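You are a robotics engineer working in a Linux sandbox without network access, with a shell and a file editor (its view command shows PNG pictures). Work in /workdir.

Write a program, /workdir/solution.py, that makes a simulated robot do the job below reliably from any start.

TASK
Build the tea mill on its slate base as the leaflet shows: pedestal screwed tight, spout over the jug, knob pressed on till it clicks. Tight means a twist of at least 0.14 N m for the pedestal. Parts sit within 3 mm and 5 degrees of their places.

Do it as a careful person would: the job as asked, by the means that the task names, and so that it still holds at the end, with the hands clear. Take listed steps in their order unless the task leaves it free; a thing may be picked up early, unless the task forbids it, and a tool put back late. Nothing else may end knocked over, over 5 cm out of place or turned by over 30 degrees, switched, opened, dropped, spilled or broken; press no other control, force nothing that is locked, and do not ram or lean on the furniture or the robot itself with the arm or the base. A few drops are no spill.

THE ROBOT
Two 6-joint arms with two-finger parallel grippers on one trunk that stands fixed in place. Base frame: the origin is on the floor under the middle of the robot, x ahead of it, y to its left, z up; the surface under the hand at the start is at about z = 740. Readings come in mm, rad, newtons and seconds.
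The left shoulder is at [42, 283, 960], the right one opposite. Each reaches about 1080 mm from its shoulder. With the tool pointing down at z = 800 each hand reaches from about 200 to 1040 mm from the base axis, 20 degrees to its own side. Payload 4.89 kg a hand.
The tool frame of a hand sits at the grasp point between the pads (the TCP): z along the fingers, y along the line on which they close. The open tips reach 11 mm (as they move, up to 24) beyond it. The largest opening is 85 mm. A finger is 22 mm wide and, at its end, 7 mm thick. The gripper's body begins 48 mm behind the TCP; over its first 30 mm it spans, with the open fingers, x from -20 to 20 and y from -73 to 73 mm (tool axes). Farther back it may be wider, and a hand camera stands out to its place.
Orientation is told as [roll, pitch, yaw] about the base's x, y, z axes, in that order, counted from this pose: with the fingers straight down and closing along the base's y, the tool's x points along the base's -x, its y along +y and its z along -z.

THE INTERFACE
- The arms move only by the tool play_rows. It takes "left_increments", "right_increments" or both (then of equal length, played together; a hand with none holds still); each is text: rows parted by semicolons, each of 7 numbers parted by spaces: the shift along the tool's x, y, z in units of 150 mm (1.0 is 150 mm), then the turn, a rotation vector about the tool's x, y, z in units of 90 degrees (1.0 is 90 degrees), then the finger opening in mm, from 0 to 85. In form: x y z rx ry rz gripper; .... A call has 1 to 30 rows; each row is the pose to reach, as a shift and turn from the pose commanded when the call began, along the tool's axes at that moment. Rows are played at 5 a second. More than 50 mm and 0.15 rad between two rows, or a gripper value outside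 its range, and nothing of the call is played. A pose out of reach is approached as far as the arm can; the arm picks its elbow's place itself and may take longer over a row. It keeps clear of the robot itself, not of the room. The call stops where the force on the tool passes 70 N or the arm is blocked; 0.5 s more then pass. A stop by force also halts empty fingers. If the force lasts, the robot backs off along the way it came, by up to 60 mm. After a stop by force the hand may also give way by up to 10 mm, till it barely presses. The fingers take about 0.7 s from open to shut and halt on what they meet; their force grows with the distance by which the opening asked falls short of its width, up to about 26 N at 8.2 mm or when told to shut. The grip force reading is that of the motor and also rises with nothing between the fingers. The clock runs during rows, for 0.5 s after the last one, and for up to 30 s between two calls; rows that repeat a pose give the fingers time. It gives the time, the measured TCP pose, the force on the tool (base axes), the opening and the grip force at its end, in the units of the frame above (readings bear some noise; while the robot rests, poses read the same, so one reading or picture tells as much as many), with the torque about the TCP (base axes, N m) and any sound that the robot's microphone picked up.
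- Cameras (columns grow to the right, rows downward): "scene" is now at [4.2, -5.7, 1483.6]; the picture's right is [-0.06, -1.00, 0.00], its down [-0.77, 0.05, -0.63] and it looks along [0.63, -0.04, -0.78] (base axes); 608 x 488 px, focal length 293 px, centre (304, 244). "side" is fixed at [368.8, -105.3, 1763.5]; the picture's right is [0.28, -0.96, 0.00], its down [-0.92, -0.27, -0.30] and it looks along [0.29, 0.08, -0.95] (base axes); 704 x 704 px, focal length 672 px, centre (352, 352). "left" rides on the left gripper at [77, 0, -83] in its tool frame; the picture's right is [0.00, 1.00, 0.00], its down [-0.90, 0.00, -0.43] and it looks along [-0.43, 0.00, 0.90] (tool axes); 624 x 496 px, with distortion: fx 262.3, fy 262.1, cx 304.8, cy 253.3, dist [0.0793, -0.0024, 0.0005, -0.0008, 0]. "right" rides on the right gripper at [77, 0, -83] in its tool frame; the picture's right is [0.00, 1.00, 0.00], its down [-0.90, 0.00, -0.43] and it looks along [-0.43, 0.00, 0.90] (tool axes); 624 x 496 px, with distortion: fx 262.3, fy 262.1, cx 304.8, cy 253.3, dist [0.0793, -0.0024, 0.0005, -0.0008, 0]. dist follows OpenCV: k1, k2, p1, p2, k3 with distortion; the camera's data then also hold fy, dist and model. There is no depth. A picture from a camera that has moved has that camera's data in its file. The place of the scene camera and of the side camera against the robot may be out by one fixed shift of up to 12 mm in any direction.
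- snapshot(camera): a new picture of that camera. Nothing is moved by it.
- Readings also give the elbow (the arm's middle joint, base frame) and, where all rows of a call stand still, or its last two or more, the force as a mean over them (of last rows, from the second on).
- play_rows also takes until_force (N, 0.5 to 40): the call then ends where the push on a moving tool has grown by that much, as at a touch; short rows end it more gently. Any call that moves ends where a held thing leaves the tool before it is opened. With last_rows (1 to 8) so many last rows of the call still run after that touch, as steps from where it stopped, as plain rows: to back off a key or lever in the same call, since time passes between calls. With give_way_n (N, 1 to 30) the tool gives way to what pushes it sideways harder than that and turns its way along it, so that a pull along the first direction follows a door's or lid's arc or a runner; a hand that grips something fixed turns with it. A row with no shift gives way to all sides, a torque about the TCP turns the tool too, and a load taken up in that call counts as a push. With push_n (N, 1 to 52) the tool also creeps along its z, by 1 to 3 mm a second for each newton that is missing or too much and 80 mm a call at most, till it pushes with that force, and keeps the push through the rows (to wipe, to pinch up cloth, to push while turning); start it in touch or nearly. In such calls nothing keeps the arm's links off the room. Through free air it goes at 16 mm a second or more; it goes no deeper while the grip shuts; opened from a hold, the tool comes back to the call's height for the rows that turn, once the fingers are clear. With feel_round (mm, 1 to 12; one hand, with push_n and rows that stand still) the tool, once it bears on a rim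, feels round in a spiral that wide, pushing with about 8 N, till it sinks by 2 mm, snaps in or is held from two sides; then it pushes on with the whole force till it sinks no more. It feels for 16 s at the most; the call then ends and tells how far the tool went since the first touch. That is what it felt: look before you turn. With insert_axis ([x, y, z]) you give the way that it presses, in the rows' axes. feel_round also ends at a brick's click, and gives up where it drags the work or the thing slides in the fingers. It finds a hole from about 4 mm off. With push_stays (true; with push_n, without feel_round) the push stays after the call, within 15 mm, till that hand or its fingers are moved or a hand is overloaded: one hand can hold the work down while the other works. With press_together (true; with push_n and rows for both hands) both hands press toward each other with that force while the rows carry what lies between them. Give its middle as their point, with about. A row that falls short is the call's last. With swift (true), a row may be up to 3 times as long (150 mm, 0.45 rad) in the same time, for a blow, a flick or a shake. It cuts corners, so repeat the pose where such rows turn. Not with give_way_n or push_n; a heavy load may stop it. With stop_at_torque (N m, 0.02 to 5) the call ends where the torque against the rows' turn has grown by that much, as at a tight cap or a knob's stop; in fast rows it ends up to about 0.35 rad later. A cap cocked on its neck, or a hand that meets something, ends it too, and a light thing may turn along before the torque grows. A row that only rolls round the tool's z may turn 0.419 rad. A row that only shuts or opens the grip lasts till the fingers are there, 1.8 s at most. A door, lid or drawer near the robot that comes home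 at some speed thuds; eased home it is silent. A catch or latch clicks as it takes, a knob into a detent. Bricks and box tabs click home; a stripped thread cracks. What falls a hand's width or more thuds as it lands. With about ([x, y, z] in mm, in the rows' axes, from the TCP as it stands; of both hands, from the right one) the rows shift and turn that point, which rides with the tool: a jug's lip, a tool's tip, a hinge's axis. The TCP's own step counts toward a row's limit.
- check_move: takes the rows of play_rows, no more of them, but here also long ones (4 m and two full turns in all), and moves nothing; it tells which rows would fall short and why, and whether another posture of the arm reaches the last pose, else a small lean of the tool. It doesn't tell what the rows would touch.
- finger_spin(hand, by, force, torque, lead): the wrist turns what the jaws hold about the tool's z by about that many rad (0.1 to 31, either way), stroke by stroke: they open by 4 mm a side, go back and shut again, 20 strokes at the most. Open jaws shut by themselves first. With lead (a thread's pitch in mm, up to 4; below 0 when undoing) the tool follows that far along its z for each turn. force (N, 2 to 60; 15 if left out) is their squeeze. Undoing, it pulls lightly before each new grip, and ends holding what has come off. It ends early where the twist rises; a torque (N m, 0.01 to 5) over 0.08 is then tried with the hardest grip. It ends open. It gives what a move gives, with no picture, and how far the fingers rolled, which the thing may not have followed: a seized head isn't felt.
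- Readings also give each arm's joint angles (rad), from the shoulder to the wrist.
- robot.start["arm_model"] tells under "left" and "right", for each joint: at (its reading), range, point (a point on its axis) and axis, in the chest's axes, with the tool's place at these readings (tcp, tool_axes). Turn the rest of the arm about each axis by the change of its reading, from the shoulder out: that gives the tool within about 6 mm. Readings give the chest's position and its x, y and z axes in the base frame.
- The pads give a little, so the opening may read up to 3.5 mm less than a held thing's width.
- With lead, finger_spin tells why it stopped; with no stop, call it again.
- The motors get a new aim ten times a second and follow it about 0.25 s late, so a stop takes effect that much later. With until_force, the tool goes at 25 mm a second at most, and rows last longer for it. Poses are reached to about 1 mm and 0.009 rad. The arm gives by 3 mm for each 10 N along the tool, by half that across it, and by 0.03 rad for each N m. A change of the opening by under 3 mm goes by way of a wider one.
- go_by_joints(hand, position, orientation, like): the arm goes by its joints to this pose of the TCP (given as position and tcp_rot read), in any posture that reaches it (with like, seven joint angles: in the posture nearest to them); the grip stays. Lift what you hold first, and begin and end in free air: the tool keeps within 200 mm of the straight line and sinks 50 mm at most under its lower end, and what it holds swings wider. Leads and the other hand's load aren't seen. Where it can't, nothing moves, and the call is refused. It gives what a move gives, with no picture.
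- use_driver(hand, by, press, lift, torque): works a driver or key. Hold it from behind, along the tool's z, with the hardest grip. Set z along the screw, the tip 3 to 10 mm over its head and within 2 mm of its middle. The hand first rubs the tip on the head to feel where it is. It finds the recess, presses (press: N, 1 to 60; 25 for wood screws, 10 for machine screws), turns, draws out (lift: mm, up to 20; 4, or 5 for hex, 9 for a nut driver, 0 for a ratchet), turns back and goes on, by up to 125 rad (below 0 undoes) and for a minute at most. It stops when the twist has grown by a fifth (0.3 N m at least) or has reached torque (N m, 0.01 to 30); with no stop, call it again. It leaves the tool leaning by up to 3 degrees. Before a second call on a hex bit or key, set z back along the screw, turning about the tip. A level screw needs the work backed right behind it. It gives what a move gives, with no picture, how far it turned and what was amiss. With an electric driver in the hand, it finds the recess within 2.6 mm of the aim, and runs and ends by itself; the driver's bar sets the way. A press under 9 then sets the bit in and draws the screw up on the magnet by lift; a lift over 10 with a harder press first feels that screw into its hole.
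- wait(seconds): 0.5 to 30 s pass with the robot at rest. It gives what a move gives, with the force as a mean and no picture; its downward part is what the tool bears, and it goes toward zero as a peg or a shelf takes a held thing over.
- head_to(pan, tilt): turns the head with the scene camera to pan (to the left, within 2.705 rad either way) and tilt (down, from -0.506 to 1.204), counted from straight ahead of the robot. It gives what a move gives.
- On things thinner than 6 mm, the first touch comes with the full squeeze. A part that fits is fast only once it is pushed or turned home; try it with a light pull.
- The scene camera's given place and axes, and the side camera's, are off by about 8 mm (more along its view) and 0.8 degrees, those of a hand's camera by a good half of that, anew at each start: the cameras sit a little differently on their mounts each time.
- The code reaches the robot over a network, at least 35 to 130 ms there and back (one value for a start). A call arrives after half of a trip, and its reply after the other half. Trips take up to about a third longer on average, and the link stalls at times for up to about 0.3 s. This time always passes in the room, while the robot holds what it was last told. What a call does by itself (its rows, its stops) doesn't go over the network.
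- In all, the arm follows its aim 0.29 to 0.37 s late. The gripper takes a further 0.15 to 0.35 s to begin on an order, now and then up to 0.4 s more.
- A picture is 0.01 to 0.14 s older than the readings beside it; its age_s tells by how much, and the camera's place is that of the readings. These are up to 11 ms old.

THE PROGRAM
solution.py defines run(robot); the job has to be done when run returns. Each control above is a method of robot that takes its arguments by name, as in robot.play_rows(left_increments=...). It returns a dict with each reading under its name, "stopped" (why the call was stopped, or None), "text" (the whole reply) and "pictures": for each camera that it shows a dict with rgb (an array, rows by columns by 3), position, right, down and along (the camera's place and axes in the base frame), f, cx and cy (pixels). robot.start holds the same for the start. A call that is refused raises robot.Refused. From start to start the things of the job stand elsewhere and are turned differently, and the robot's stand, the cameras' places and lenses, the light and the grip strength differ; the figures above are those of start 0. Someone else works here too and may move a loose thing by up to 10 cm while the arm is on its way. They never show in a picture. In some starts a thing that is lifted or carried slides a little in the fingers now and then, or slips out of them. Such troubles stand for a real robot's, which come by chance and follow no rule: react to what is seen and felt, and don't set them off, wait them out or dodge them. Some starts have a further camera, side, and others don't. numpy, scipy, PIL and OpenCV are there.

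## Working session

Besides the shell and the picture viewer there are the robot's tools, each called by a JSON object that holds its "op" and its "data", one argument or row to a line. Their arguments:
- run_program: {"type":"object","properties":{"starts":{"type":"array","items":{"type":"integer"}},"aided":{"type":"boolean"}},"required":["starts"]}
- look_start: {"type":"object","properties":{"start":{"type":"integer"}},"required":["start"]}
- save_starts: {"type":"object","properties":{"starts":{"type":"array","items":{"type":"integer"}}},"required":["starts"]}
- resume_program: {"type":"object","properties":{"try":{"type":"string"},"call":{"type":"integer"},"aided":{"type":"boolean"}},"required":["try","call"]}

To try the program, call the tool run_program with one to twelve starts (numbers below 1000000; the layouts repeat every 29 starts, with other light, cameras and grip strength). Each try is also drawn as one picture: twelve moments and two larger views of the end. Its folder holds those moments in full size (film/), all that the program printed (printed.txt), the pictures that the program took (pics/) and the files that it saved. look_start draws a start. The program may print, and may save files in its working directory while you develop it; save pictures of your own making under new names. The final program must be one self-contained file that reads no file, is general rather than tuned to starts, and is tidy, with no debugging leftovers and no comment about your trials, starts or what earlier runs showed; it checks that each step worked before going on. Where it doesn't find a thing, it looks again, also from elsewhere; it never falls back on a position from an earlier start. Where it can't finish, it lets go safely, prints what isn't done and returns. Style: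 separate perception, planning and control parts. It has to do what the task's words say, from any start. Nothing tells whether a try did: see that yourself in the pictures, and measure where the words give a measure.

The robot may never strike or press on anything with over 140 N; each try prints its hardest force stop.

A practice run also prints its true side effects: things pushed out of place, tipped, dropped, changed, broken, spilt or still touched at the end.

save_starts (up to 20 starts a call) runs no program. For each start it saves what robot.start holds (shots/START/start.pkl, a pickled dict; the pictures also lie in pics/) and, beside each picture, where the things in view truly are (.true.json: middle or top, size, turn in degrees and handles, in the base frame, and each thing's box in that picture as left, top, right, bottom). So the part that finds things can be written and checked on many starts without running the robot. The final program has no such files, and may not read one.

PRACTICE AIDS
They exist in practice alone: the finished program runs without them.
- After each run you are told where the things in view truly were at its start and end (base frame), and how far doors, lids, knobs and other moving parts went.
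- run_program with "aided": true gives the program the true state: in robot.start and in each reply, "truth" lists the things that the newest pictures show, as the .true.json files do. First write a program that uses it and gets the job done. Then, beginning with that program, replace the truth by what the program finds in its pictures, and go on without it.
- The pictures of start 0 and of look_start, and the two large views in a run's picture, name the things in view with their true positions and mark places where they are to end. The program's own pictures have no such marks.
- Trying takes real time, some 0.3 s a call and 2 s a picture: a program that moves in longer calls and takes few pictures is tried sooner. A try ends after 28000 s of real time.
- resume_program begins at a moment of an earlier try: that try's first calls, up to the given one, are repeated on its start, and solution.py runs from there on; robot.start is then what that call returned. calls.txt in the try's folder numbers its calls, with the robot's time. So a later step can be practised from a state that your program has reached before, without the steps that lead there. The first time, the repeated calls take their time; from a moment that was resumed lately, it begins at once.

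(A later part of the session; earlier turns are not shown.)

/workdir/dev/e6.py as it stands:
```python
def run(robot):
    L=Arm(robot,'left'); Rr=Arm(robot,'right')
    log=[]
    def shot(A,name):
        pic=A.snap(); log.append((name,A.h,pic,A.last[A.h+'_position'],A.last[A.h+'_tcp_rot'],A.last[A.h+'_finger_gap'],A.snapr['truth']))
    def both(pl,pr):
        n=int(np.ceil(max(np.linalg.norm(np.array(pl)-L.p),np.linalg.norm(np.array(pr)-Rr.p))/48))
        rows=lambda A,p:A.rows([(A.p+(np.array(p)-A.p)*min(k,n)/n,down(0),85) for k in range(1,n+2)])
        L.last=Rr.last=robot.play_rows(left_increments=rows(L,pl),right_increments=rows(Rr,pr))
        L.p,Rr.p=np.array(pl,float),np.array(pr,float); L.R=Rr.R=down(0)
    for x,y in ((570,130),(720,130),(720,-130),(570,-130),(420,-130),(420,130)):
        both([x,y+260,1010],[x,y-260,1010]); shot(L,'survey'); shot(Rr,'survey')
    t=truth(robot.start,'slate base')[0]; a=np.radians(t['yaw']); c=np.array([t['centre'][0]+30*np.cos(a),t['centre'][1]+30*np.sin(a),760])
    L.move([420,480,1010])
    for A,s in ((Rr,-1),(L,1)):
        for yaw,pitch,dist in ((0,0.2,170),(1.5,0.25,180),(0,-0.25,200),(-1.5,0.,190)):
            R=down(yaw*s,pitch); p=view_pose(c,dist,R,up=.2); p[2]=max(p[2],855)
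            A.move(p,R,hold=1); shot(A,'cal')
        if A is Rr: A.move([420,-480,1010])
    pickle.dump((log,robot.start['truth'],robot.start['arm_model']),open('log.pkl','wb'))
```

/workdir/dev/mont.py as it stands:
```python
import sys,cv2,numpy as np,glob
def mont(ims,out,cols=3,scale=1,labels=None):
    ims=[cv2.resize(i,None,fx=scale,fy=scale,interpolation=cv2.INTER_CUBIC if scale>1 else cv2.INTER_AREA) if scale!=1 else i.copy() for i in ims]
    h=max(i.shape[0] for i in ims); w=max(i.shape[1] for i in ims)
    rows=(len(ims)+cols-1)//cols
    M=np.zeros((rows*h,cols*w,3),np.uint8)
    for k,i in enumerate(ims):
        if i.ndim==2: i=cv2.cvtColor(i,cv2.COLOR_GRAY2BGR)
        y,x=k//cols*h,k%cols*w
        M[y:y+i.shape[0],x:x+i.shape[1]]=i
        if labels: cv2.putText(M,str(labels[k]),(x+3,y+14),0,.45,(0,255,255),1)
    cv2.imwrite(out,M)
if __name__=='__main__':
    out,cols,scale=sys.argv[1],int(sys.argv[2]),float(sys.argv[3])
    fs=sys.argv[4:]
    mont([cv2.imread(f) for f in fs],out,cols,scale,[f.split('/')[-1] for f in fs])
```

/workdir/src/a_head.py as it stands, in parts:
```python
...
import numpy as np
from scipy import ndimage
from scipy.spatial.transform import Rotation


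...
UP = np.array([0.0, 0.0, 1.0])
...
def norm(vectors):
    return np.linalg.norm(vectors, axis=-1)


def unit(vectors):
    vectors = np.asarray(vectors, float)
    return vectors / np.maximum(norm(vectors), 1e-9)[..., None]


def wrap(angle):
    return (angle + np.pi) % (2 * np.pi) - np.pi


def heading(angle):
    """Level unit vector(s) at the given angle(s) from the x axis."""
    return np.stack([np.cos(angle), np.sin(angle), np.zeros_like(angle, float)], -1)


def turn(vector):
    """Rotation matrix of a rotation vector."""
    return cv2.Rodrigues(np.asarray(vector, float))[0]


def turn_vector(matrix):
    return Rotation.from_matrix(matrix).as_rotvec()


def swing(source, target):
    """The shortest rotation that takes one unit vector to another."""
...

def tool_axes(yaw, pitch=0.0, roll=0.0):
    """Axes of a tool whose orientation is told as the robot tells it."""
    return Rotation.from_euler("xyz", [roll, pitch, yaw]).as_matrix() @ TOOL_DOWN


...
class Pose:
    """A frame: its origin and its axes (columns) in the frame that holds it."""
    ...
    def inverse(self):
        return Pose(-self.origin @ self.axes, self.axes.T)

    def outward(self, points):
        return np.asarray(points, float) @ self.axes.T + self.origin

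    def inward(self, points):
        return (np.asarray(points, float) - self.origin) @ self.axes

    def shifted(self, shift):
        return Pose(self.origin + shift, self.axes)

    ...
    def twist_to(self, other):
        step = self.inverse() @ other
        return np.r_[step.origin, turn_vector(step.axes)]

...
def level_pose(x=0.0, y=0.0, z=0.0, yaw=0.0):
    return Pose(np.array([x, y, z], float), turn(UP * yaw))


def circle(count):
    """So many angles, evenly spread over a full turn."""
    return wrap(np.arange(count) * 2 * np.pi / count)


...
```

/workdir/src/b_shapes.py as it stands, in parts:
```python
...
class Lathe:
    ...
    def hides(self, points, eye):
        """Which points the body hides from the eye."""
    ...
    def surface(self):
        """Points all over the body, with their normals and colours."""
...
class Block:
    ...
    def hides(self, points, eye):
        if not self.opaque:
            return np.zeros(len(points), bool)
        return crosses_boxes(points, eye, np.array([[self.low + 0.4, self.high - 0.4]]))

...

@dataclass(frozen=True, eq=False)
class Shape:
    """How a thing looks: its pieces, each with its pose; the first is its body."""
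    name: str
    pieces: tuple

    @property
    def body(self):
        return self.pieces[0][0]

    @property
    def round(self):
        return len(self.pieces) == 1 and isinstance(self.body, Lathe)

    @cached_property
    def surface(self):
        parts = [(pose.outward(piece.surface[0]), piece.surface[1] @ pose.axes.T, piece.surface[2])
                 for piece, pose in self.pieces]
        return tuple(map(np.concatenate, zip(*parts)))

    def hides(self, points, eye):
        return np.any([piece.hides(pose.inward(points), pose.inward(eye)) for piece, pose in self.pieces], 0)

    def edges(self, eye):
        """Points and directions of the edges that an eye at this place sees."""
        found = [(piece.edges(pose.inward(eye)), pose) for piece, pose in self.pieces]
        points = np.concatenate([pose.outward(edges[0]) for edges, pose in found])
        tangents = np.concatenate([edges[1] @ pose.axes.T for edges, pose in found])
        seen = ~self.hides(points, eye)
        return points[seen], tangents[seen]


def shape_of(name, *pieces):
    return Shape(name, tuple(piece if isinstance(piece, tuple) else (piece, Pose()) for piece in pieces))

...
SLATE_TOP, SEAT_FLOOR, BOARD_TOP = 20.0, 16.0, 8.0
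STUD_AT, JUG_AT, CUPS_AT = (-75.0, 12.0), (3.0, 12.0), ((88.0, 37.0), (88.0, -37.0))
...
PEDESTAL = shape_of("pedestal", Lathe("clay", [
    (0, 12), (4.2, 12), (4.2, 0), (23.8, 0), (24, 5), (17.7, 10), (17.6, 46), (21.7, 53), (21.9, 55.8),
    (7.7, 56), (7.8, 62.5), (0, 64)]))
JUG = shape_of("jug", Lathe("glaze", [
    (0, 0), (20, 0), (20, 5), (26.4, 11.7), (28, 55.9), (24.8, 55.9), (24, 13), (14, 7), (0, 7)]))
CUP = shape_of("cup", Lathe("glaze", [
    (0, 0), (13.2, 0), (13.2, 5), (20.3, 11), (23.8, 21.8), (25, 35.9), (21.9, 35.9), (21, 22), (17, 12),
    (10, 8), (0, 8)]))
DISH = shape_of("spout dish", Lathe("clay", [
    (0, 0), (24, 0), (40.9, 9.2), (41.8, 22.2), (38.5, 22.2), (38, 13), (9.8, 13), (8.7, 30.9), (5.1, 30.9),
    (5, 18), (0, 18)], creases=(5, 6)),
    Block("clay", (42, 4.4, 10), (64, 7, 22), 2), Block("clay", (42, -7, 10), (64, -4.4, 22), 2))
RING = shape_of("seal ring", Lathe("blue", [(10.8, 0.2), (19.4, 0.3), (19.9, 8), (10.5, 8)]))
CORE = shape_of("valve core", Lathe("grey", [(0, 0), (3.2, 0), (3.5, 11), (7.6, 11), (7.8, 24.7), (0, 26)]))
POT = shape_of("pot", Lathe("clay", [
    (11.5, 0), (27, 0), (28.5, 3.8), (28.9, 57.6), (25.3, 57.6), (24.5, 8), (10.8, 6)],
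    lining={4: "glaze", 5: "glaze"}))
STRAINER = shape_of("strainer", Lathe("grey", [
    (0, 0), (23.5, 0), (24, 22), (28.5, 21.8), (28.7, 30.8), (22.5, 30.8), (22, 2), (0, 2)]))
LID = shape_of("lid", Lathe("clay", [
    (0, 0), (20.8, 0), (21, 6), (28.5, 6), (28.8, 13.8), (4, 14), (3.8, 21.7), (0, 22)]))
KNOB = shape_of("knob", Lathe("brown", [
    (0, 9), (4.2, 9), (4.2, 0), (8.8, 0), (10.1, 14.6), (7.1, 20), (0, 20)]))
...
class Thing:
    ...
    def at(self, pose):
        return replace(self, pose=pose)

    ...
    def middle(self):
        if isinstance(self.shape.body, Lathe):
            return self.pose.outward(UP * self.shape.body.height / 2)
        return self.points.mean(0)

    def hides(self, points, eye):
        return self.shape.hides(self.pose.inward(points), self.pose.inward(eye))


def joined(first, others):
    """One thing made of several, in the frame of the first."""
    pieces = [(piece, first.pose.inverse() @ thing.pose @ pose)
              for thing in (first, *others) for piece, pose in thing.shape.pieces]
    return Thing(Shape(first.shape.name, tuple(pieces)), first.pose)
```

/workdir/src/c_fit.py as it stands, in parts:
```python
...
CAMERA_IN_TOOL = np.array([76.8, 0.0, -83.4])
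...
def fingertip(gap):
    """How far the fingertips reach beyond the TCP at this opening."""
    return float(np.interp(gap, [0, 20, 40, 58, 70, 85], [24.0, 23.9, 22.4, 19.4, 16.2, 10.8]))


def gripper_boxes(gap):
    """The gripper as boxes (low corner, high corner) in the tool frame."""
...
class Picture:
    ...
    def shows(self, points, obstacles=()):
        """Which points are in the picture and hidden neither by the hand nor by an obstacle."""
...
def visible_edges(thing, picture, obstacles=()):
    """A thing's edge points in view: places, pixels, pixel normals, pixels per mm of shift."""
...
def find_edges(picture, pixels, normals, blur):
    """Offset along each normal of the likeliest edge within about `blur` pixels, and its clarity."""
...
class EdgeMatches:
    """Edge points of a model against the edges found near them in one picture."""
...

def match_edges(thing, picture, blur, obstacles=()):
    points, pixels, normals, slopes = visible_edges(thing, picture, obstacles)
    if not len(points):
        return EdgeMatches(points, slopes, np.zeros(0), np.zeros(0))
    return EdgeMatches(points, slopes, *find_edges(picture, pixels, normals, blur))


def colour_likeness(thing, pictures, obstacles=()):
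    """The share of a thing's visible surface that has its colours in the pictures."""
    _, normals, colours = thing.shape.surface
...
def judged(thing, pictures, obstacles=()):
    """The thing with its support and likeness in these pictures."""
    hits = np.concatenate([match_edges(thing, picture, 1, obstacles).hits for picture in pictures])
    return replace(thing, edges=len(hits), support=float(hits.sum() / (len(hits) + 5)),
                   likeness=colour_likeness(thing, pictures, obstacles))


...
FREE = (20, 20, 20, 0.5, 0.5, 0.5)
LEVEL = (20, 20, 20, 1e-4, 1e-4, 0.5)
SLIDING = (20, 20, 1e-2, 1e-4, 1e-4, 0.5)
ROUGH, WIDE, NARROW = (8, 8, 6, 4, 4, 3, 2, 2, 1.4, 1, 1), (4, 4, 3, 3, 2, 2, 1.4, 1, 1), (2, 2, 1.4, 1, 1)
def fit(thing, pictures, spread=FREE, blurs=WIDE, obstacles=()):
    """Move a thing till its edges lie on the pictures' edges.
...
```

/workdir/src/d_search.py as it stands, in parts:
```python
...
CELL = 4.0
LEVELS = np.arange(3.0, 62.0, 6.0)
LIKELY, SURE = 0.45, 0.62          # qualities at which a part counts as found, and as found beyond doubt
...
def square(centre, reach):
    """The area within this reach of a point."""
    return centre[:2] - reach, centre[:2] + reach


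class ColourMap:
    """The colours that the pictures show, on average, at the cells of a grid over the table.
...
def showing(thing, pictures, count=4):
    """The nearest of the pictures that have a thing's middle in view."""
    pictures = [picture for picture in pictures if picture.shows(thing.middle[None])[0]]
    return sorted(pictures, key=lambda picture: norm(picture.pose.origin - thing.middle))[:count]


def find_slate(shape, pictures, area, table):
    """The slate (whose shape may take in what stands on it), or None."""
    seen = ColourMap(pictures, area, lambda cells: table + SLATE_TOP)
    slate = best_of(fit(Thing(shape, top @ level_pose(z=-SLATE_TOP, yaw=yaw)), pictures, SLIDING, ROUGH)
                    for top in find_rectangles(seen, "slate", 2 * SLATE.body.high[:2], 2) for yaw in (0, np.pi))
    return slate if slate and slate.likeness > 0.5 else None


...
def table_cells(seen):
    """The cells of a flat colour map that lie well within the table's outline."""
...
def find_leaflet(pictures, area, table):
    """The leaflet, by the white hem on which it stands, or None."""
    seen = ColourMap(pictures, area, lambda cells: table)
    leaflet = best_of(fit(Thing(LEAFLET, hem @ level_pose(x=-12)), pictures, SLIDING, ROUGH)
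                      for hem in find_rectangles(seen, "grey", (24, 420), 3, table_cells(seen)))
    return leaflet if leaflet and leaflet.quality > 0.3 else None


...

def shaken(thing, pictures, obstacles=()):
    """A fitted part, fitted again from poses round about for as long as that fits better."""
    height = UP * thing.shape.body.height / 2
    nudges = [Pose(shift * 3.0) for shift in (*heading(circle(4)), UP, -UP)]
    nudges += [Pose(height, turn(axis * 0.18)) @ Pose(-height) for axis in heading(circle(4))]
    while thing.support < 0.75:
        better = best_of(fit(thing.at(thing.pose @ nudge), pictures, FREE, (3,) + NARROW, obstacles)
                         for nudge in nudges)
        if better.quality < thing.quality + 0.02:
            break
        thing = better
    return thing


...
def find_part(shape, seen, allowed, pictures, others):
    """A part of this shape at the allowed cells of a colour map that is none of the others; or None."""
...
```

View /workdir/tmp/a.png

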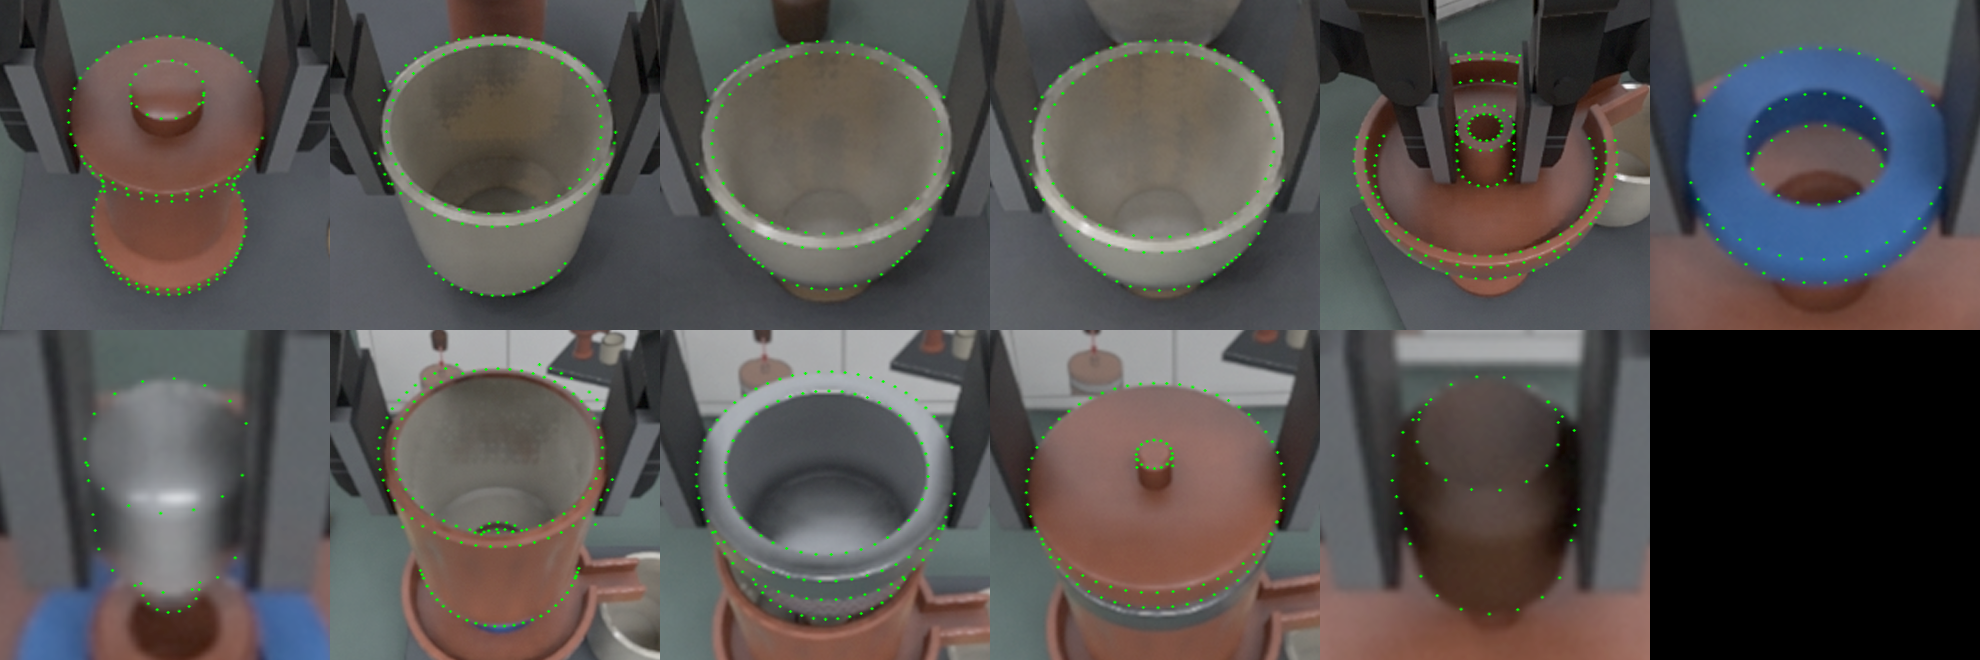

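```bash
cd /workdir; python3 - <<'E'
s=open('src/c_fit.py').read()
s=s.replace('''def match_edges(thing, picture, blur, obstacles=()):
    points, pixels, normals, slopes = visible_edges(thing, picture, obstacles)
    if not len(points):
        return EdgeMatches(points, slopes, np.zeros(0), np.zeros(0))
    return EdgeMatches(points, slopes, *find_edges(picture, pixels, normals, blur))
''','''def match_edges(thing, picture, blur, obstacles=()):
    """Match a thing's edges; at close range in coarser units than pixels, as no shape is that exact."""
    points, pixels, normals, slopes = visible_edges(thing, picture, obstacles)
    if not len(points):
        return EdgeMatches(points, slopes, np.zeros(0), np.zeros(0))
    scale = max(1.0, 0.6 * np.median(norm(slopes)))
    offsets, clarity = find_edges(picture, pixels, normals, blur * scale)
    return EdgeMatches(points, slopes / scale, offsets / scale, clarity)
''')
open('src/c_fit.py','w').write(s)

s=open('src/d_search.py').read()
s=s.replace('''def shaken(thing, pictures, obstacles=()):
    """A fitted part, fitted again from poses round about for as long as that fits better."""
    height = UP * thing.shape.body.height / 2
    nudges = [Pose(shift * 3.0) for shift in (*heading(circle(4)), UP, -UP)]
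''','''def shaken(thing, pictures, obstacles=()):
    """A fitted part, fitted again from poses round about for as long as that fits better."""
    height = UP * thing.shape.body.height / 2
    nudges = [Pose(shift * 2.5) for shift in (*heading(circle(4)), UP, -UP)]
''')
open('src/d_search.py','w').write(s)

s=open('src/b_shapes.py').read()
s+='''@dataclass(frozen=True, eq=False)
class Part:
    """A part of the mill: where it goes and how it is taken."""
    name: str
    shape: Shape
    base: object        # the part that it goes on; None for the slate
    seat: tuple         # the place of its foot in the frame of that base
    entry: float        # how far above its seat it begins to mate
    width: float        # where the fingers take it when it stands,
    tips: float         # with their tips this far above its foot
    waist: tuple        # height and width at which they take it when it lies
    fastening: str = ""


def leaflet_steps():
    """The parts in the order in which the leaflet fits them."""
    pedestal = Part("pedestal", PEDESTAL, None, (*STUD_AT, SLATE_TOP), 12, 44, 42, (28, 35), "screw")
    jug = Part("jug", JUG, None, (*JUG_AT, SEAT_FLOOR), 4, 56, 36, (32, 55))
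    cups = [Part(f"cup {number}", CUP, None, (*centre, SEAT_FLOOR), 4, 50, 21, (25, 49))
            for number, centre in enumerate(CUPS_AT, 1)]
    dish = Part("spout dish", DISH, pedestal, (0, 0, 56), 8, 19, 14.5, (15, 84))
    ring = Part("seal ring", RING, dish, (0, 0, 13), 18, 40, 1.5, (4, 40))
    core = Part("valve core", CORE, dish, (0, 0, 20), 11, 16, 13.5, (18, 16))
    pot = Part("pot", POT, dish, (0, 0, 21), 25, 58, 35, (32, 58))
    strainer = Part("strainer", STRAINER, pot, (0, 0, 36), 22, 58, 23, (24, 58))
    lid = Part("lid", LID, strainer, (0, 0, 25), 6, 58, 7, (10, 58))
    knob = Part("knob", KNOB, lid, (0, 0, 14), 8, 20, 4, (12, 20), "snap")
    return (pedestal, jug, *cups, dish, ring, core, pot, strainer, lid, knob)


PARTS = leaflet_steps()


'''
open('src/b_shapes.py','w').write(s)
E
cat > src/e_scene.py <<'E'
# =============================================================================
# Perception: what is known of the table and the things on it
# =============================================================================

TABLE_HEIGHT = 740.0
TABLE_AREA = (np.array([180.0, -800.0]), np.array([1100.0, 720.0]))
CLUTTER_HEIGHT = 130.0
LEANING = 0.6                      # a part tilted by more than this counts as lying


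class Scene:
    """The table, the slate with the parts `built` on it, and the parts that lie `loose`."""

    def __init__(self):
        self.table = TABLE_HEIGHT
        self.slate = self.leaflet = self.boss = None
        self.boards, self.loose, self.built = [], {}, {}
        self.last_seen = {}
        self.clutter = np.zeros((0, 3))
        self.bare_spots = np.zeros((0, 2))
        self._open_cells = None

    def floor(self, places):
        """The height of the table, or of the slab that lies on it, at places (x, y)."""
        height = np.full(np.shape(places)[:-1], self.table)
        points = np.concatenate([places, height[..., None]], -1)
        for slab in (*self.boards, self.slate):
            corner = slab.shape.body.high
            height[(np.abs(slab.pose.inward(points)[..., :2]) < corner[:2]).all(-1)] = self.table + corner[2]
        return height

    def standing(self, *but):
        """The things that may hide others, but for the given parts."""
        parts = [thing for part, thing in (*self.loose.items(), *self.built.items()) if part not in but]
        return [thing for thing in (self.leaflet, self.boss, *parts) if thing]

    def solids(self, *but):
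        return [self.slate, *self.boards, *self.standing(*but)]

    def seat(self, part):
        """Where a part belongs: level on the part below it, turned as the slate is."""
        base = self.built[part.base] if part.base else self.slate
        frame = level_pose(*base.pose.origin, self.slate.pose.yaw)
        return frame @ level_pose(*part.seat)

    def misfit(self, part, thing):
        """How far a thing is from a part's seat: sideways, upward, and by what angle."""
        step = self.seat(part).inverse() @ thing.pose
        return float(norm(step.origin[:2])), float(step.origin[2]), max(step.tilt, abs(step.yaw) * (part.shape is DISH))

    def note_built(self, part, thing):
        """Take a part as fitted; it is level and at its seat's height."""
        self.loose.pop(part, None)
        self.built[part] = thing.at(level_pose(*thing.pose.origin[:2], self.seat(part).origin[2], thing.pose.yaw))

    def lose(self, part, place):
        self.loose.pop(part, None)
        self.built.pop(part, None)
        self.last_seen[part] = np.array(place, float)

    def map_table(self, pictures):
        """Find the leaflet, the clutter and the bare table in views of the whole table."""
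        self.leaflet = find_leaflet(pictures, TABLE_AREA, self.table)
        seen = ColourMap(pictures, TABLE_AREA, self.floor, obstacles=self.standing(*PARTS))
        top = table_cells(seen)
        foreign = (seen.share("table", "wood")[0] < 0.5) & (seen.floor < self.table + 4)
        foreign = ndimage.binary_opening(foreign, np.ones((27, 27)))
        self._open_cells = top & ~ndimage.binary_dilation(foreign, iterations=2)
        rim = seen.cells[top & foreign & ~ndimage.binary_erosion(foreign)][::2]
        rim = np.c_[rim, np.full(len(rim), self.table)]
        if self.leaflet:
            rim = rim[(np.abs(self.leaflet.pose.inward(rim)[:, :2] - [190, 0]) > [220, 300]).any(1)]
        self.clutter = np.concatenate([rim + UP * height for height in np.linspace(10, CLUTTER_HEIGHT, 6)])
        self.bare_spots = seen.cells[ndimage.distance_transform_edt(self._open_cells) * CELL > 50][::23]

    def search(self, parts, pictures, area=TABLE_AREA):
        """Look for parts in an area of the table, the larger ones first."""
        seen = ColourMap(pictures, area, self.floor, LEVELS, self.standing(*PARTS)[:1] + list(self.built.values()))
        index = np.round((seen.cells - TABLE_AREA[0]) / CELL).astype(int).transpose(2, 0, 1)
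        allowed = ndimage.map_coordinates(self._open_cells, index, order=0)
        for part in parts:
            self.loose.pop(part, None)
        for part in sorted(parts, key=lambda part: -len(part.shape.surface[0]) * part.shape.body.radius):
            thing = find_part(part.shape, seen, allowed, pictures, self.standing())
            if thing:
                self._note_loose(part, thing, showing(thing, pictures))

    def _note_loose(self, part, thing, pictures):
        """Keep a freely fitted part, set level on the floor if that is how it stands."""
        body, obstacles = thing.shape.body, self.standing(part)
        if thing.shape is RING and thing.pose.tilt > np.pi / 2:
            thing = thing.at(thing.pose @ Pose(UP * body.height, turn([np.pi, 0, 0])))
        if thing.pose.tilt < (0.08 if body.radius > 15 else 0.25):
            level = Pose(thing.middle - UP * body.height / 2, swing(thing.pose.axis, UP) @ thing.pose.axes)
            thing = fit(thing.at(level), pictures, LEVEL, NARROW, obstacles)
            heights = self.table + np.array([0, BOARD_TOP, SLATE_TOP]) - thing.pose.origin[2]
            drop = heights[np.abs(heights).argmin()]
            if abs(drop) < 2:
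                thing = fit(thing.at(thing.pose.shifted(UP * drop)), pictures, SLIDING, NARROW, obstacles)
        self.loose[part] = thing
        self.last_seen.pop(part, None)

    def refit(self, part, pictures):
        """Fit a loose part anew in close views; tells whether all of them show it there."""
        obstacles = self.standing(part)
        thing = shaken(fit(self.loose[part], pictures, FREE, WIDE, obstacles), pictures, obstacles)
        if min(judged(thing, [picture], obstacles).quality for picture in pictures) < 0.7 * LIKELY:
            return False
        if thing.quality < LIKELY:
            return False
        self._note_loose(part, thing, pictures)
        return True

    def notice_moves(self, pictures, *but):
        """Forget the loose parts whose places these pictures show to be empty."""
        for part, thing in list(self.loose.items()):
            obstacles = self.standing(part)
            views = [picture for picture in pictures if picture.shows(thing.points[::9], obstacles).mean() > 0.9]
            if part not in but and views and colour_likeness(thing, views[-1:], obstacles) < 0.45:
                self.lose(part, thing.middle)

    def track_slate(self, pictures):
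        """Follow the slate with all that is built on it; tells whether these pictures show it."""
        build = joined(self.slate, self.built.values())
        obstacles = self.standing(*self.built)
        found = fit(build, pictures, SLIDING, WIDE, obstacles)
        if min(judged(found, [picture], obstacles).support for picture in pictures) < LIKELY:
            found = find_slate(build.shape, pictures, square(build.pose.origin, 300), self.table)
            if not found or judged(found, pictures[-1:], obstacles).support < LIKELY:
                return False
        motion = found.pose @ build.pose.inverse()
        self.slate = self.slate.at(found.pose)
        self.built = {part: thing.at(motion @ thing.pose) for part, thing in self.built.items()}
        return True

    def refit_built(self, part, pictures):
        """Fit a built part's place and turn anew; gives it as these pictures show it."""
        thing = fit(self.built[part], pictures, (2, 2, 1e-2, 1e-4, 1e-4, 0.2), WIDE, self.standing(part))
        if thing.support > LIKELY:
            self.built[part] = thing
        return thing


def in_hand(held, picture):
    """Where a held part is in the tool's frame now, or None if the picture doesn't show it."""
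    expected = held.at(picture.tool @ held.pose)
    seen = shaken(fit(expected, [picture], (4, 4, 4, 0.1, 0.1, 0.2), WIDE), [picture])
    if seen.quality < 0.8 * LIKELY:
        return None
    slid = norm(seen.middle - expected.middle) > 2.0 or seen.pose.axis @ expected.pose.axis < np.cos(0.06)
    if not slid:
        across = (seen.middle - expected.middle) @ expected.pose.axes * [1, 1, 0]
        start = expected.at(expected.pose @ level_pose(*across, (expected.pose.inverse() @ seen.pose).yaw))
        seen = fit(start, [picture], (2, 2, 0.15, 0.008, 0.008, 0.2), NARROW)
    return seen.at(picture.tool.inverse() @ seen.pose)


E
cat > src/f_plan.py <<'E'
# =============================================================================
# Planning: the arm's reach, clearances, routes, grasps and places
# =============================================================================

CAMERA_BOX = np.array([(20.0, -26.0, -125.0), (102.0, 26.0, -68.0)])
LINK_RADIUS = 58.0
ROW_SHIFT, ROW_TURN = 40.0, 0.13
TRAVEL_HEIGHT = 88.0               # of the lowest point over the table: above any loose part
LEAN_CAMERA_UP, LEAN_CAMERA_DOWN = 1.06, 0.52
HOVER = 22.0                       # between the hand or its load and what it is about to meet


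class Trouble(Exception):
    """A step did not go as meant; it may be tried again."""


class Arm:
    """The kinematics of one arm."""

    def __init__(self, start, side):
        model = start["arm_model"][side]
        chest = Pose(np.array(start["chest position"], float), np.array(start["chest axes"], float).T)
        moving = norm(np.array(model["axis"])) > 0.5
        self._home, self._limits = np.array(model["at"])[moving], np.array(model["range"])[moving]
        self._points = chest.outward(np.array(model["point"])[moving])
        self._axes = unit(np.array(model["axis"])[moving] @ chest.axes.T)
        self._tool = chest @ Pose(np.array(model["tcp"], float), np.array(model["tool_axes"], float).T)
        self._roll_sign = np.sign(self._axes[5] @ self._tool.axis)
        self._pointed = lru_cache(maxsize=4096)(self._point)
        self.shoulder = self._points[0]

    def _forward(self, joints):
        """The tool's pose, and a point on each joint's axis with that axis."""
        carried, points, axes = Pose(), [], []
        for point, axis, angle in zip(self._points, self._axes, joints - self._home):
            points.append(carried.outward(point))
            axes.append(carried.axes @ axis)
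            rotation = turn(axis * angle)
            carried = carried @ Pose(point - rotation @ point, rotation)
        return carried @ self._tool, np.array(points), np.array(axes)

    def _point(self, origin, direction):
        """Joint angles that put the tool here, pointing this way, in the arm's usual posture."""
        joints, direction = self._home.copy(), unit(direction)
        for _ in range(25):
            tool, points, axes = self._forward(joints)
            error = np.r_[origin - tool.origin, 300 * turn_vector(swing(tool.axis, direction))]
            if norm(error) < 1:
                return joints
            rates = np.c_[np.cross(axes, tool.origin - points),
                          300 * (axes - np.outer(axes @ tool.axis, tool.axis))][:5]
            step = np.linalg.solve(rates @ rates.T + 100 * np.eye(5), rates @ error)
            joints[:5] += step * min(1, 0.4 / np.abs(step).max())
        return None

    def joints(self, pose):
        """The joint angles for a pose of the tool, or None where it is out of reach."""
        joints = self._pointed(tuple(pose.origin.round()), tuple(pose.axis.round(2)))
        if joints is None:
            return None
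        tool, _, axes = self._forward(joints)
        return np.r_[joints[:5], wrap(joints[5] + turn_vector(pose.axes @ tool.axes.T) @ axes[5])]

    def slack(self, pose):
        """How far the joints are from their limits and the wrist from lining up; below 0 out of reach."""
        joints = self.joints(pose)
        if joints is None:
            return -1.0
        return min((joints - self._limits[:, 0]).min(), (self._limits[:, 1] - joints).min(),
                   abs(np.sin(joints[4])) - 0.3)

    def links(self, pose):
        """Points along the forearm and the wrist."""
        _, points, axes = self._forward(self.joints(pose))
        wrist = points[5] + axes[5] * ((points[4] - points[5]) @ axes[5])
        bends = [*points[2:5], wrist, (wrist + points[5]) / 2]
        return np.concatenate([np.linspace(a, b, 2 + int(norm(b - a) / 45)) for a, b in zip(bends, bends[1:])])

    def roll_between(self, start, goal):
        """The tool's turn about its own axis that the last joint makes between two poses."""
        ends = self.joints(start), self.joints(goal)
        return 0.0 if ends[0] is None or ends[1] is None else (ends[1][5] - ends[0][5]) * self._roll_sign

    def glide(self, start, goal, step=ROW_SHIFT):
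        """Poses a row apart along a straight line, turning the way round that the wrist can."""
        lean = turn_vector(swing(start.axis, goal.axis))
        roll = turn_vector((turn(lean) @ start.axes).T @ goal.axes)[2]
        roll += 2 * np.pi * np.round((self.roll_between(start, goal) - roll) / (2 * np.pi))
        shift = goal.origin - start.origin
        count = int(np.ceil(max(norm(shift) / step, np.hypot(norm(lean), roll) / ROW_TURN, 1e-3)))
        return [Pose(start.origin + shift * share, turn(lean * share) @ start.axes @ turn(UP * roll * share))
                for share in np.arange(1, count + 1) / count]


def hand_boxes(gap, load=None, sweep=0.0):
    """Boxes in the tool's frame round the hand and its load, drawn out backward by `sweep`."""
    boxes = [*gripper_boxes(gap), CAMERA_BOX]
    if load:
        boxes.append([load.points.min(0), load.points.max(0)])
    return np.array(boxes) - [UP * sweep, UP * 0]


def lowest_point(pose, boxes):
    return pose.origin[2] + (boxes * pose.axes[2]).min(1).sum(1).min()


def distance_to_boxes(points, boxes):
    """For each point the distance to the nearest box; below 0 inside one."""
    outside = np.maximum(boxes[:, 0] - points[:, None], points[:, None] - boxes[:, 1])
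    return (norm(np.maximum(outside, 0)) + np.minimum(outside.max(-1), 0)).min(1)


def backed_off(pose, distance):
    return pose.shifted(-pose.axis * distance)


@dataclass(frozen=True)
class Grasp:
    """A pose of the tool at a part, the openings before and at the grip, and the way in."""
    pose: Pose
    opening: float
    width: float
    depth: float
    cost: float = 0.0

    @property
    def hover(self):
        return backed_off(self.pose, self.depth + HOVER)


class Planner:
    """Chooses poses and routes for one arm among the things of a scene."""
    FAR = 60.0

    def __init__(self, scene, arm):
        self.scene, self.arm = scene, arm

    def clearances(self, pose, boxes, but=()):
        """Distances of the hand from the table and from each thing, and of the arm from anything."""
        links = self.arm.links(pose)
        gaps = [lowest_point(pose, boxes) - self.scene.table, links[:, 2].min() - LINK_RADIUS - self.scene.table]
        for thing in self.scene.solids(*but):
            if distance_to_boxes(pose.inward(thing.middle[None]), boxes)[0] < thing.reach + self.FAR:
                gaps.append(distance_to_boxes(pose.inward(thing.points), boxes).min())
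            if norm(links - thing.middle).min() < thing.reach + LINK_RADIUS + self.FAR:
                gaps.append(norm(thing.points[::3, None] - links).min() - LINK_RADIUS)
        return np.array(gaps)

    def risk(self, pose, boxes, but=(), slack=0.2):
        """A cost for coming near things; 100 or more where the pose can't be taken."""
        if self.arm.slack(pose) < slack:
            return np.inf
        gaps = self.clearances(pose, boxes, but)
        clutter = distance_to_boxes(pose.inward(self.scene.clutter), boxes).min(initial=self.FAR)
        return float(np.exp(-gaps.clip(-15) / 6).sum() + 100 * (gaps < -0.5).sum() + np.exp(-max(clutter, 0) / 15))

    def effort(self, start, goal):
        return 0.03 * abs(self.arm.roll_between(start, goal))

    def travel_level(self):
        """The height that the lowest point keeps on longer ways."""
        tops = [thing.points[:, 2].max() + HOVER for thing in self.scene.built.values()]
        return max([self.scene.table + TRAVEL_HEIGHT, *tops])

    def _routes(self, start, goal, boxes):
        """Lists of corners from start to goal, the plainest first."""
        if norm((goal.origin - start.origin)[:2]) < 90:
            yield [start, goal]
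        hang = max(pose.origin[2] - lowest_point(pose, boxes) for pose in (start, goal))
        for extra in (0, 40, 90, 150):
            ends = [pose.shifted(UP * max(self.travel_level() + hang + extra - pose.origin[2], 0))
                    for pose in (start, goal)]
            yield [start, *ends, goal]
            for near in (650, 520):
                bends = [pose.shifted([min(near - pose.origin[0], 0), 0, 0]) for pose in ends]
                yield [start, ends[0], *bends, ends[1], goal]

    def route(self, start, goal, gap, load=None):
        """Poses a row apart that lead the hand and its load clear of everything."""
        boxes = hand_boxes(gap, load)
        ends = [(pose, self.clearances(pose, boxes).min(), self.arm.slack(pose))
                for pose in (start, goal) if self.arm.joints(pose) is not None]

        def passable(pose):
            wanted = min([20.0] + [min(0.6 * room, room - 1) + 0.1 * norm((pose.origin - end.origin)[:2])
                                   for end, room, _ in ends])
            return (self.arm.slack(pose) > min([0.05] + [slack - 0.03 for _, _, slack in ends])
                    and self.clearances(pose, boxes).min() > wanted)

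        for corners in self._routes(start, goal, boxes):
            poses = [pose for a, b in zip(corners, corners[1:]) if norm(a.twist_to(b)) > 1e-3
                     for pose in self.arm.glide(a, b)]
            if all(passable(pose) for pose in poses):
                return poses
        raise Trouble("there is no clear way for the arm")

    def viewpoint(self, start, target, rise, gap, load=None, eyes=(), but=()):
        """A pose above a target that shows it well, and from another side than the given eyes."""
        boxes, options = hand_boxes(gap, load), []
        for lead in (55, 75) if load else (0, 40, 80):
            for yaw in circle(16):
                axes = tool_axes(yaw) if load is None else turn(UP * yaw) @ start.axes
                pose = Pose(target + UP * rise - axes[:, 0] * lead, axes)
                pose = pose.shifted(UP * max(self.scene.table + TRAVEL_HEIGHT - lowest_point(pose, boxes), 0))
                eye = pose.outward(CAMERA_IN_TOOL)
                hidden = any(thing.hides(target[None], eye)[0] for thing in self.scene.standing(*but))
                alike = sum(np.exp(-(norm(eye - other) / 75) ** 2) for other in eyes)
                options.append((self.effort(start, pose) + 0.002 * lead + 2 * hidden + 1.5 * alike, pose))
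        best = (100, None)
        for cost, pose in sorted(options, key=lambda option: option[0]):
            if cost < best[0]:
                best = min(best, (cost + 12 * self.risk(pose, boxes), pose), key=lambda option: option[0])
        if best[1] is None:
            raise Trouble("there is no pose from which to look")
        return best[1]

    def _grasps_of_standing(self, part, thing):
        """Grasps along the part's axis, from above."""
        reach = Pose(UP * (part.tips + fingertip(part.width)))
        for yaw in circle(24):
            pose = thing.pose @ reach @ Pose(axes=tool_axes(yaw))
            cost = 0.0
            if part.shape is DISH:
                cost = 0.05 * (1 + np.cos(yaw))
                held = pose.inverse() @ thing.pose
                if part.base in self.scene.built and self.arm.slack(self.scene.seat(part) @ held.inverse()) < 0.3:
                    cost += 5
            yield pose, part.width, thing.shape.body.height - part.tips, cost

    def _grasps_of_lying(self, part, thing):
        """Grasps across the part's waist, leaning toward its top so that it can be turned upright."""
        height, width = part.waist
        across = norm(thing.pose.axis[:2]) > 0.2
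        way = np.arctan2(thing.pose.axis[1], thing.pose.axis[0])
        for skew in (0, 0.12, -0.12) if across else circle(12):
            toward = heading(way + skew)
            for lean, side in ((LEAN_CAMERA_DOWN, 1), (0.35, 1), (0.18, 1), (0, 1), (LEAN_CAMERA_UP, -1)):
                axis = -(UP * np.cos(lean) + toward * np.sin(lean))
                first = side * (toward * np.cos(lean) - UP * np.sin(lean))
                axes = np.stack([first, np.cross(axis, first), axis], 1)
                left = max(thing.pose.tilt - lean - (LEAN_CAMERA_UP if side > 0 else LEAN_CAMERA_DOWN), 0)
                for bite in (13, 9, 5, 2):
                    pose = Pose(thing.pose.outward(UP * height) + axis * (bite - fingertip(width)), axes)
                    depth = fingertip(width) - pose.inward(thing.points)[:, 2].min()
                    yield pose, width, depth, 2 * left + abs(skew) * across + 0.5 * (side < 0) + 2.5 / bite

    def grasp(self, part, start):
        """The best grasp of a loose part; its cost is 100 or more if there is none."""
        thing = self.scene.loose[part]
        kinds = self._grasps_of_standing if thing.pose.tilt < LEANING else self._grasps_of_lying
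        options = [Grasp(pose, min(width + room, 85), width, depth, cost + narrow + self.effort(start, pose))
                   for pose, width, depth, cost in kinds(part, thing) for room, narrow in ((18, 0), (10, 0.25))]
        best = replace(options[0], cost=np.inf)
        for grasp in sorted(options, key=lambda grasp: grasp.cost):
            if grasp.cost < best.cost and self.arm.slack(grasp.hover) > 0.15:
                boxes = np.concatenate([hand_boxes(gap, sweep=grasp.depth + HOVER)
                                        for gap in (grasp.opening, grasp.width)])
                cost = grasp.cost + self.risk(grasp.pose, boxes, [part])
                best = replace(grasp, cost=cost) if cost < best.cost else best
        return best

    def reaches(self, place):
        """Whether the hand, pointing down, can work at this place and look at it."""
        return all(max(self.arm.slack(Pose(place + UP * rise, tool_axes(yaw))) for yaw in (0, 1.5)) > 0.25
                   for rise in (40, 150))

    def seating(self, part, held, gap, start):
        """The tool's pose with the held part on its seat, or None if the hand can't put it there."""
        boxes, seat = hand_boxes(gap, sweep=60), self.scene.seat(part)
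        poses = [seat @ level_pose(yaw=yaw) @ held.pose.inverse() for yaw in (circle(24) if held.shape.round else [0])]
        costs = [self.risk(pose, boxes, [part.base], 0.12) + self.effort(start, pose)
                 + (np.inf if self.arm.slack(pose.shifted(UP * (part.entry + HOVER))) < 0.12 else 0)
                 + (0.3 * (3 - self.arm.slack(pose)) if part.fastening == "screw" else 0) for pose in poses]
        pose = poses[np.argmin(costs)]
        return pose if min(costs) < 100 and pose.axis[2] < -np.cos(0.3) else None

    def resting(self, held, gap, start, suits):
        """The tool's pose with the held part as upright as can be on a free spot that `suits`."""
        tilt = turn_vector(swing(-UP, held.pose.axis))
        limit = LEAN_CAMERA_UP if held.pose.axis[0] > 0 else LEAN_CAMERA_DOWN
        upright = swing(turn(tilt * min(1, (limit + 0.06) / max(norm(tilt), 1e-6))) @ -UP, UP)
        crowd = np.concatenate([thing.points[::5, :2] for thing in self.scene.solids()])
        spots = self.scene.bare_spots
        spots = spots[cKDTree(crowd).query(spots)[0] > held.shape.body.radius + 35]
        spots = [spot for spot in spots[np.argsort(norm(spots - start.origin[:2]))]
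                 if suits(np.r_[spot, self.scene.table])]
        boxes, best = hand_boxes(gap, sweep=70), (100, None)
        for spot in spots[:90:3]:
            for yaw in circle(16):
                axes = turn(UP * yaw) @ upright
                origin = np.r_[spot - (axes @ held.middle)[:2], self.scene.table - (held.points @ axes[2]).min()]
                pose = Pose(origin, axes)
                cost = norm(spot - start.origin[:2]) / 1000 + self.effort(start, pose)
                if cost < best[0] and min(self.arm.slack(other) for other in (
                        backed_off(pose, 70), pose.shifted(UP * 130))) > 0.2:
                    best = min(best, (cost + 6 * self.risk(pose, boxes), pose), key=lambda option: option[0])
        if best[1] is None:
            raise Trouble("there is no free spot to set the part down")
        return best[1]


E
python3 - <<'E'
s=open('/workdir/src/b_shapes.py').read()
s=s.replace('''        return self.points.mean(0)
''','''        return self.points.mean(0)

    @cached_property
    def reach(self):
        return float(norm(self.points - self.middle).max())
''')
open('/workdir/src/b_shapes.py','w').write(s)
s=open('/workdir/src/a_head.py').read()
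s=s.replace("from scipy import ndimage\n","from scipy import ndimage\nfrom scipy.spatial import cKDTree\n")
open('/workdir/src/a_head.py','w').write(s)
E
cat > dev/t8.py <<'E'
from S import *
for s in (0,5,11):
    st=pickle.load(open(f'shots/{s}/start.pkl','rb'))
    st2=pickle.load(open(f'shots/{s+1}/start.pkl','rb'))
    for side in('left','right'):
        A=Arm(st,side); r=st2[side+'_tcp_rot']; t0=time.time()
        q=A.joints(Pose(np.array(st2[side+'_position']),tool_axes(r[2],r[1],r[0]))); print(q,np.delete(st2[side+'_joint angles'],2),time.time()-t0)
E
python3 dev/t8.py; sed -n 1,12p runs/008_start0/calls.txt | cut -c1-200; ls runs/008_start0; grep -n "knob" runs/008_start0/printed.txt | cut -c1-250; tail -12 runs/008_start0/printed.txt | cut -c1-300
```

```text
[0.27  0.118 1.625 1.743 1.571 0.269] [0.269 0.117 1.627 1.744 1.571 0.271] 0.008087396621704102
[-0.162  0.229  1.729  1.958  1.571 -0.162] [-0.162  0.23   1.728  1.958  1.571 -0.162] 0.004697084426879883
[-0.215  0.214  1.545  1.759  1.571 -0.215] [-0.215  0.216  1.543  1.758  1.571 -0.215] 0.005300283432006836
[0.209 0.24  1.504 1.745 1.571 0.209] [0.209 0.241 1.504 1.745 1.571 0.209] 0.004219532012939453
[-0.196  0.038  1.829  1.868  1.571 -0.196] [-0.195  0.038  1.829  1.868  1.571 -0.195] 0.005074262619018555
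[0.164 0.205 1.571 1.776 1.571 0.164] [0.164 0.204 1.573 1.777 1.571 0.164] 0.005291461944580078
1 1.9 s play_rows
2 2.8 s play_rows
3 5.1 s play_rows
4 6.6 s play_rows
5 6.7 s snapshot
6 7.6 s play_rows
7 9.1 s play_rows
8 9.9 s play_rows
9 10.1 s snapshot
10 11.9 s play_rows
11 13.4 s play_rows
12 15.3 s play_rows
calls.txt
film
film.png
log.pkl
pics
printed.txt
solution.py
99:wooden knob grip t 440.7 p [722.6, -109.6, 768.4] [0.002, 0.002, 0.003] F [0.1, 0.2, -0.4] M [0.0, -0.01, -0.03] gap 20.1 []
143:    release(A,'wooden knob')
  File "solution.py", line 117, in run
    release(A,'wooden knob')
    ~~~~~~~^^^^^^^^^^^^^^^^^
  File "solution.py", line 93, in release
    A.grip(min(85,G[name][0]+10),1); A.sync(); brief(A,' open'); A.move(A.p+[0,0,60],hold=1); r=shot(A,name+' after'); print('  TRUE',[(t['centre'],t['foot_top_z'],t['yaw'],t['tilt']) for t in truth(r,name)])
                                                                 ~~~~~~^^^^^^^^^^^^^^^^^^^^^
  File "solution.py", line 35, in move
    r=s.play(P[:20 if len(P)>20 and np.linalg.norm(w)>2.5 else 30],**kw); P=P[20 if len(P)>20 and np.linalg.norm(w)>2.5 else 30:]
  File "solution.py", line 26, in play
    if np.linalg.norm(e[0])>8 or np.linalg.norm(e[1])>.05: print('DEVIATION',e,s.last['text']); raise SystemError('deviation')
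                                                                                                ^^^^^^^^^^^^^^^^^^^^^^^^^^^^^^
SystemError: deviation
```

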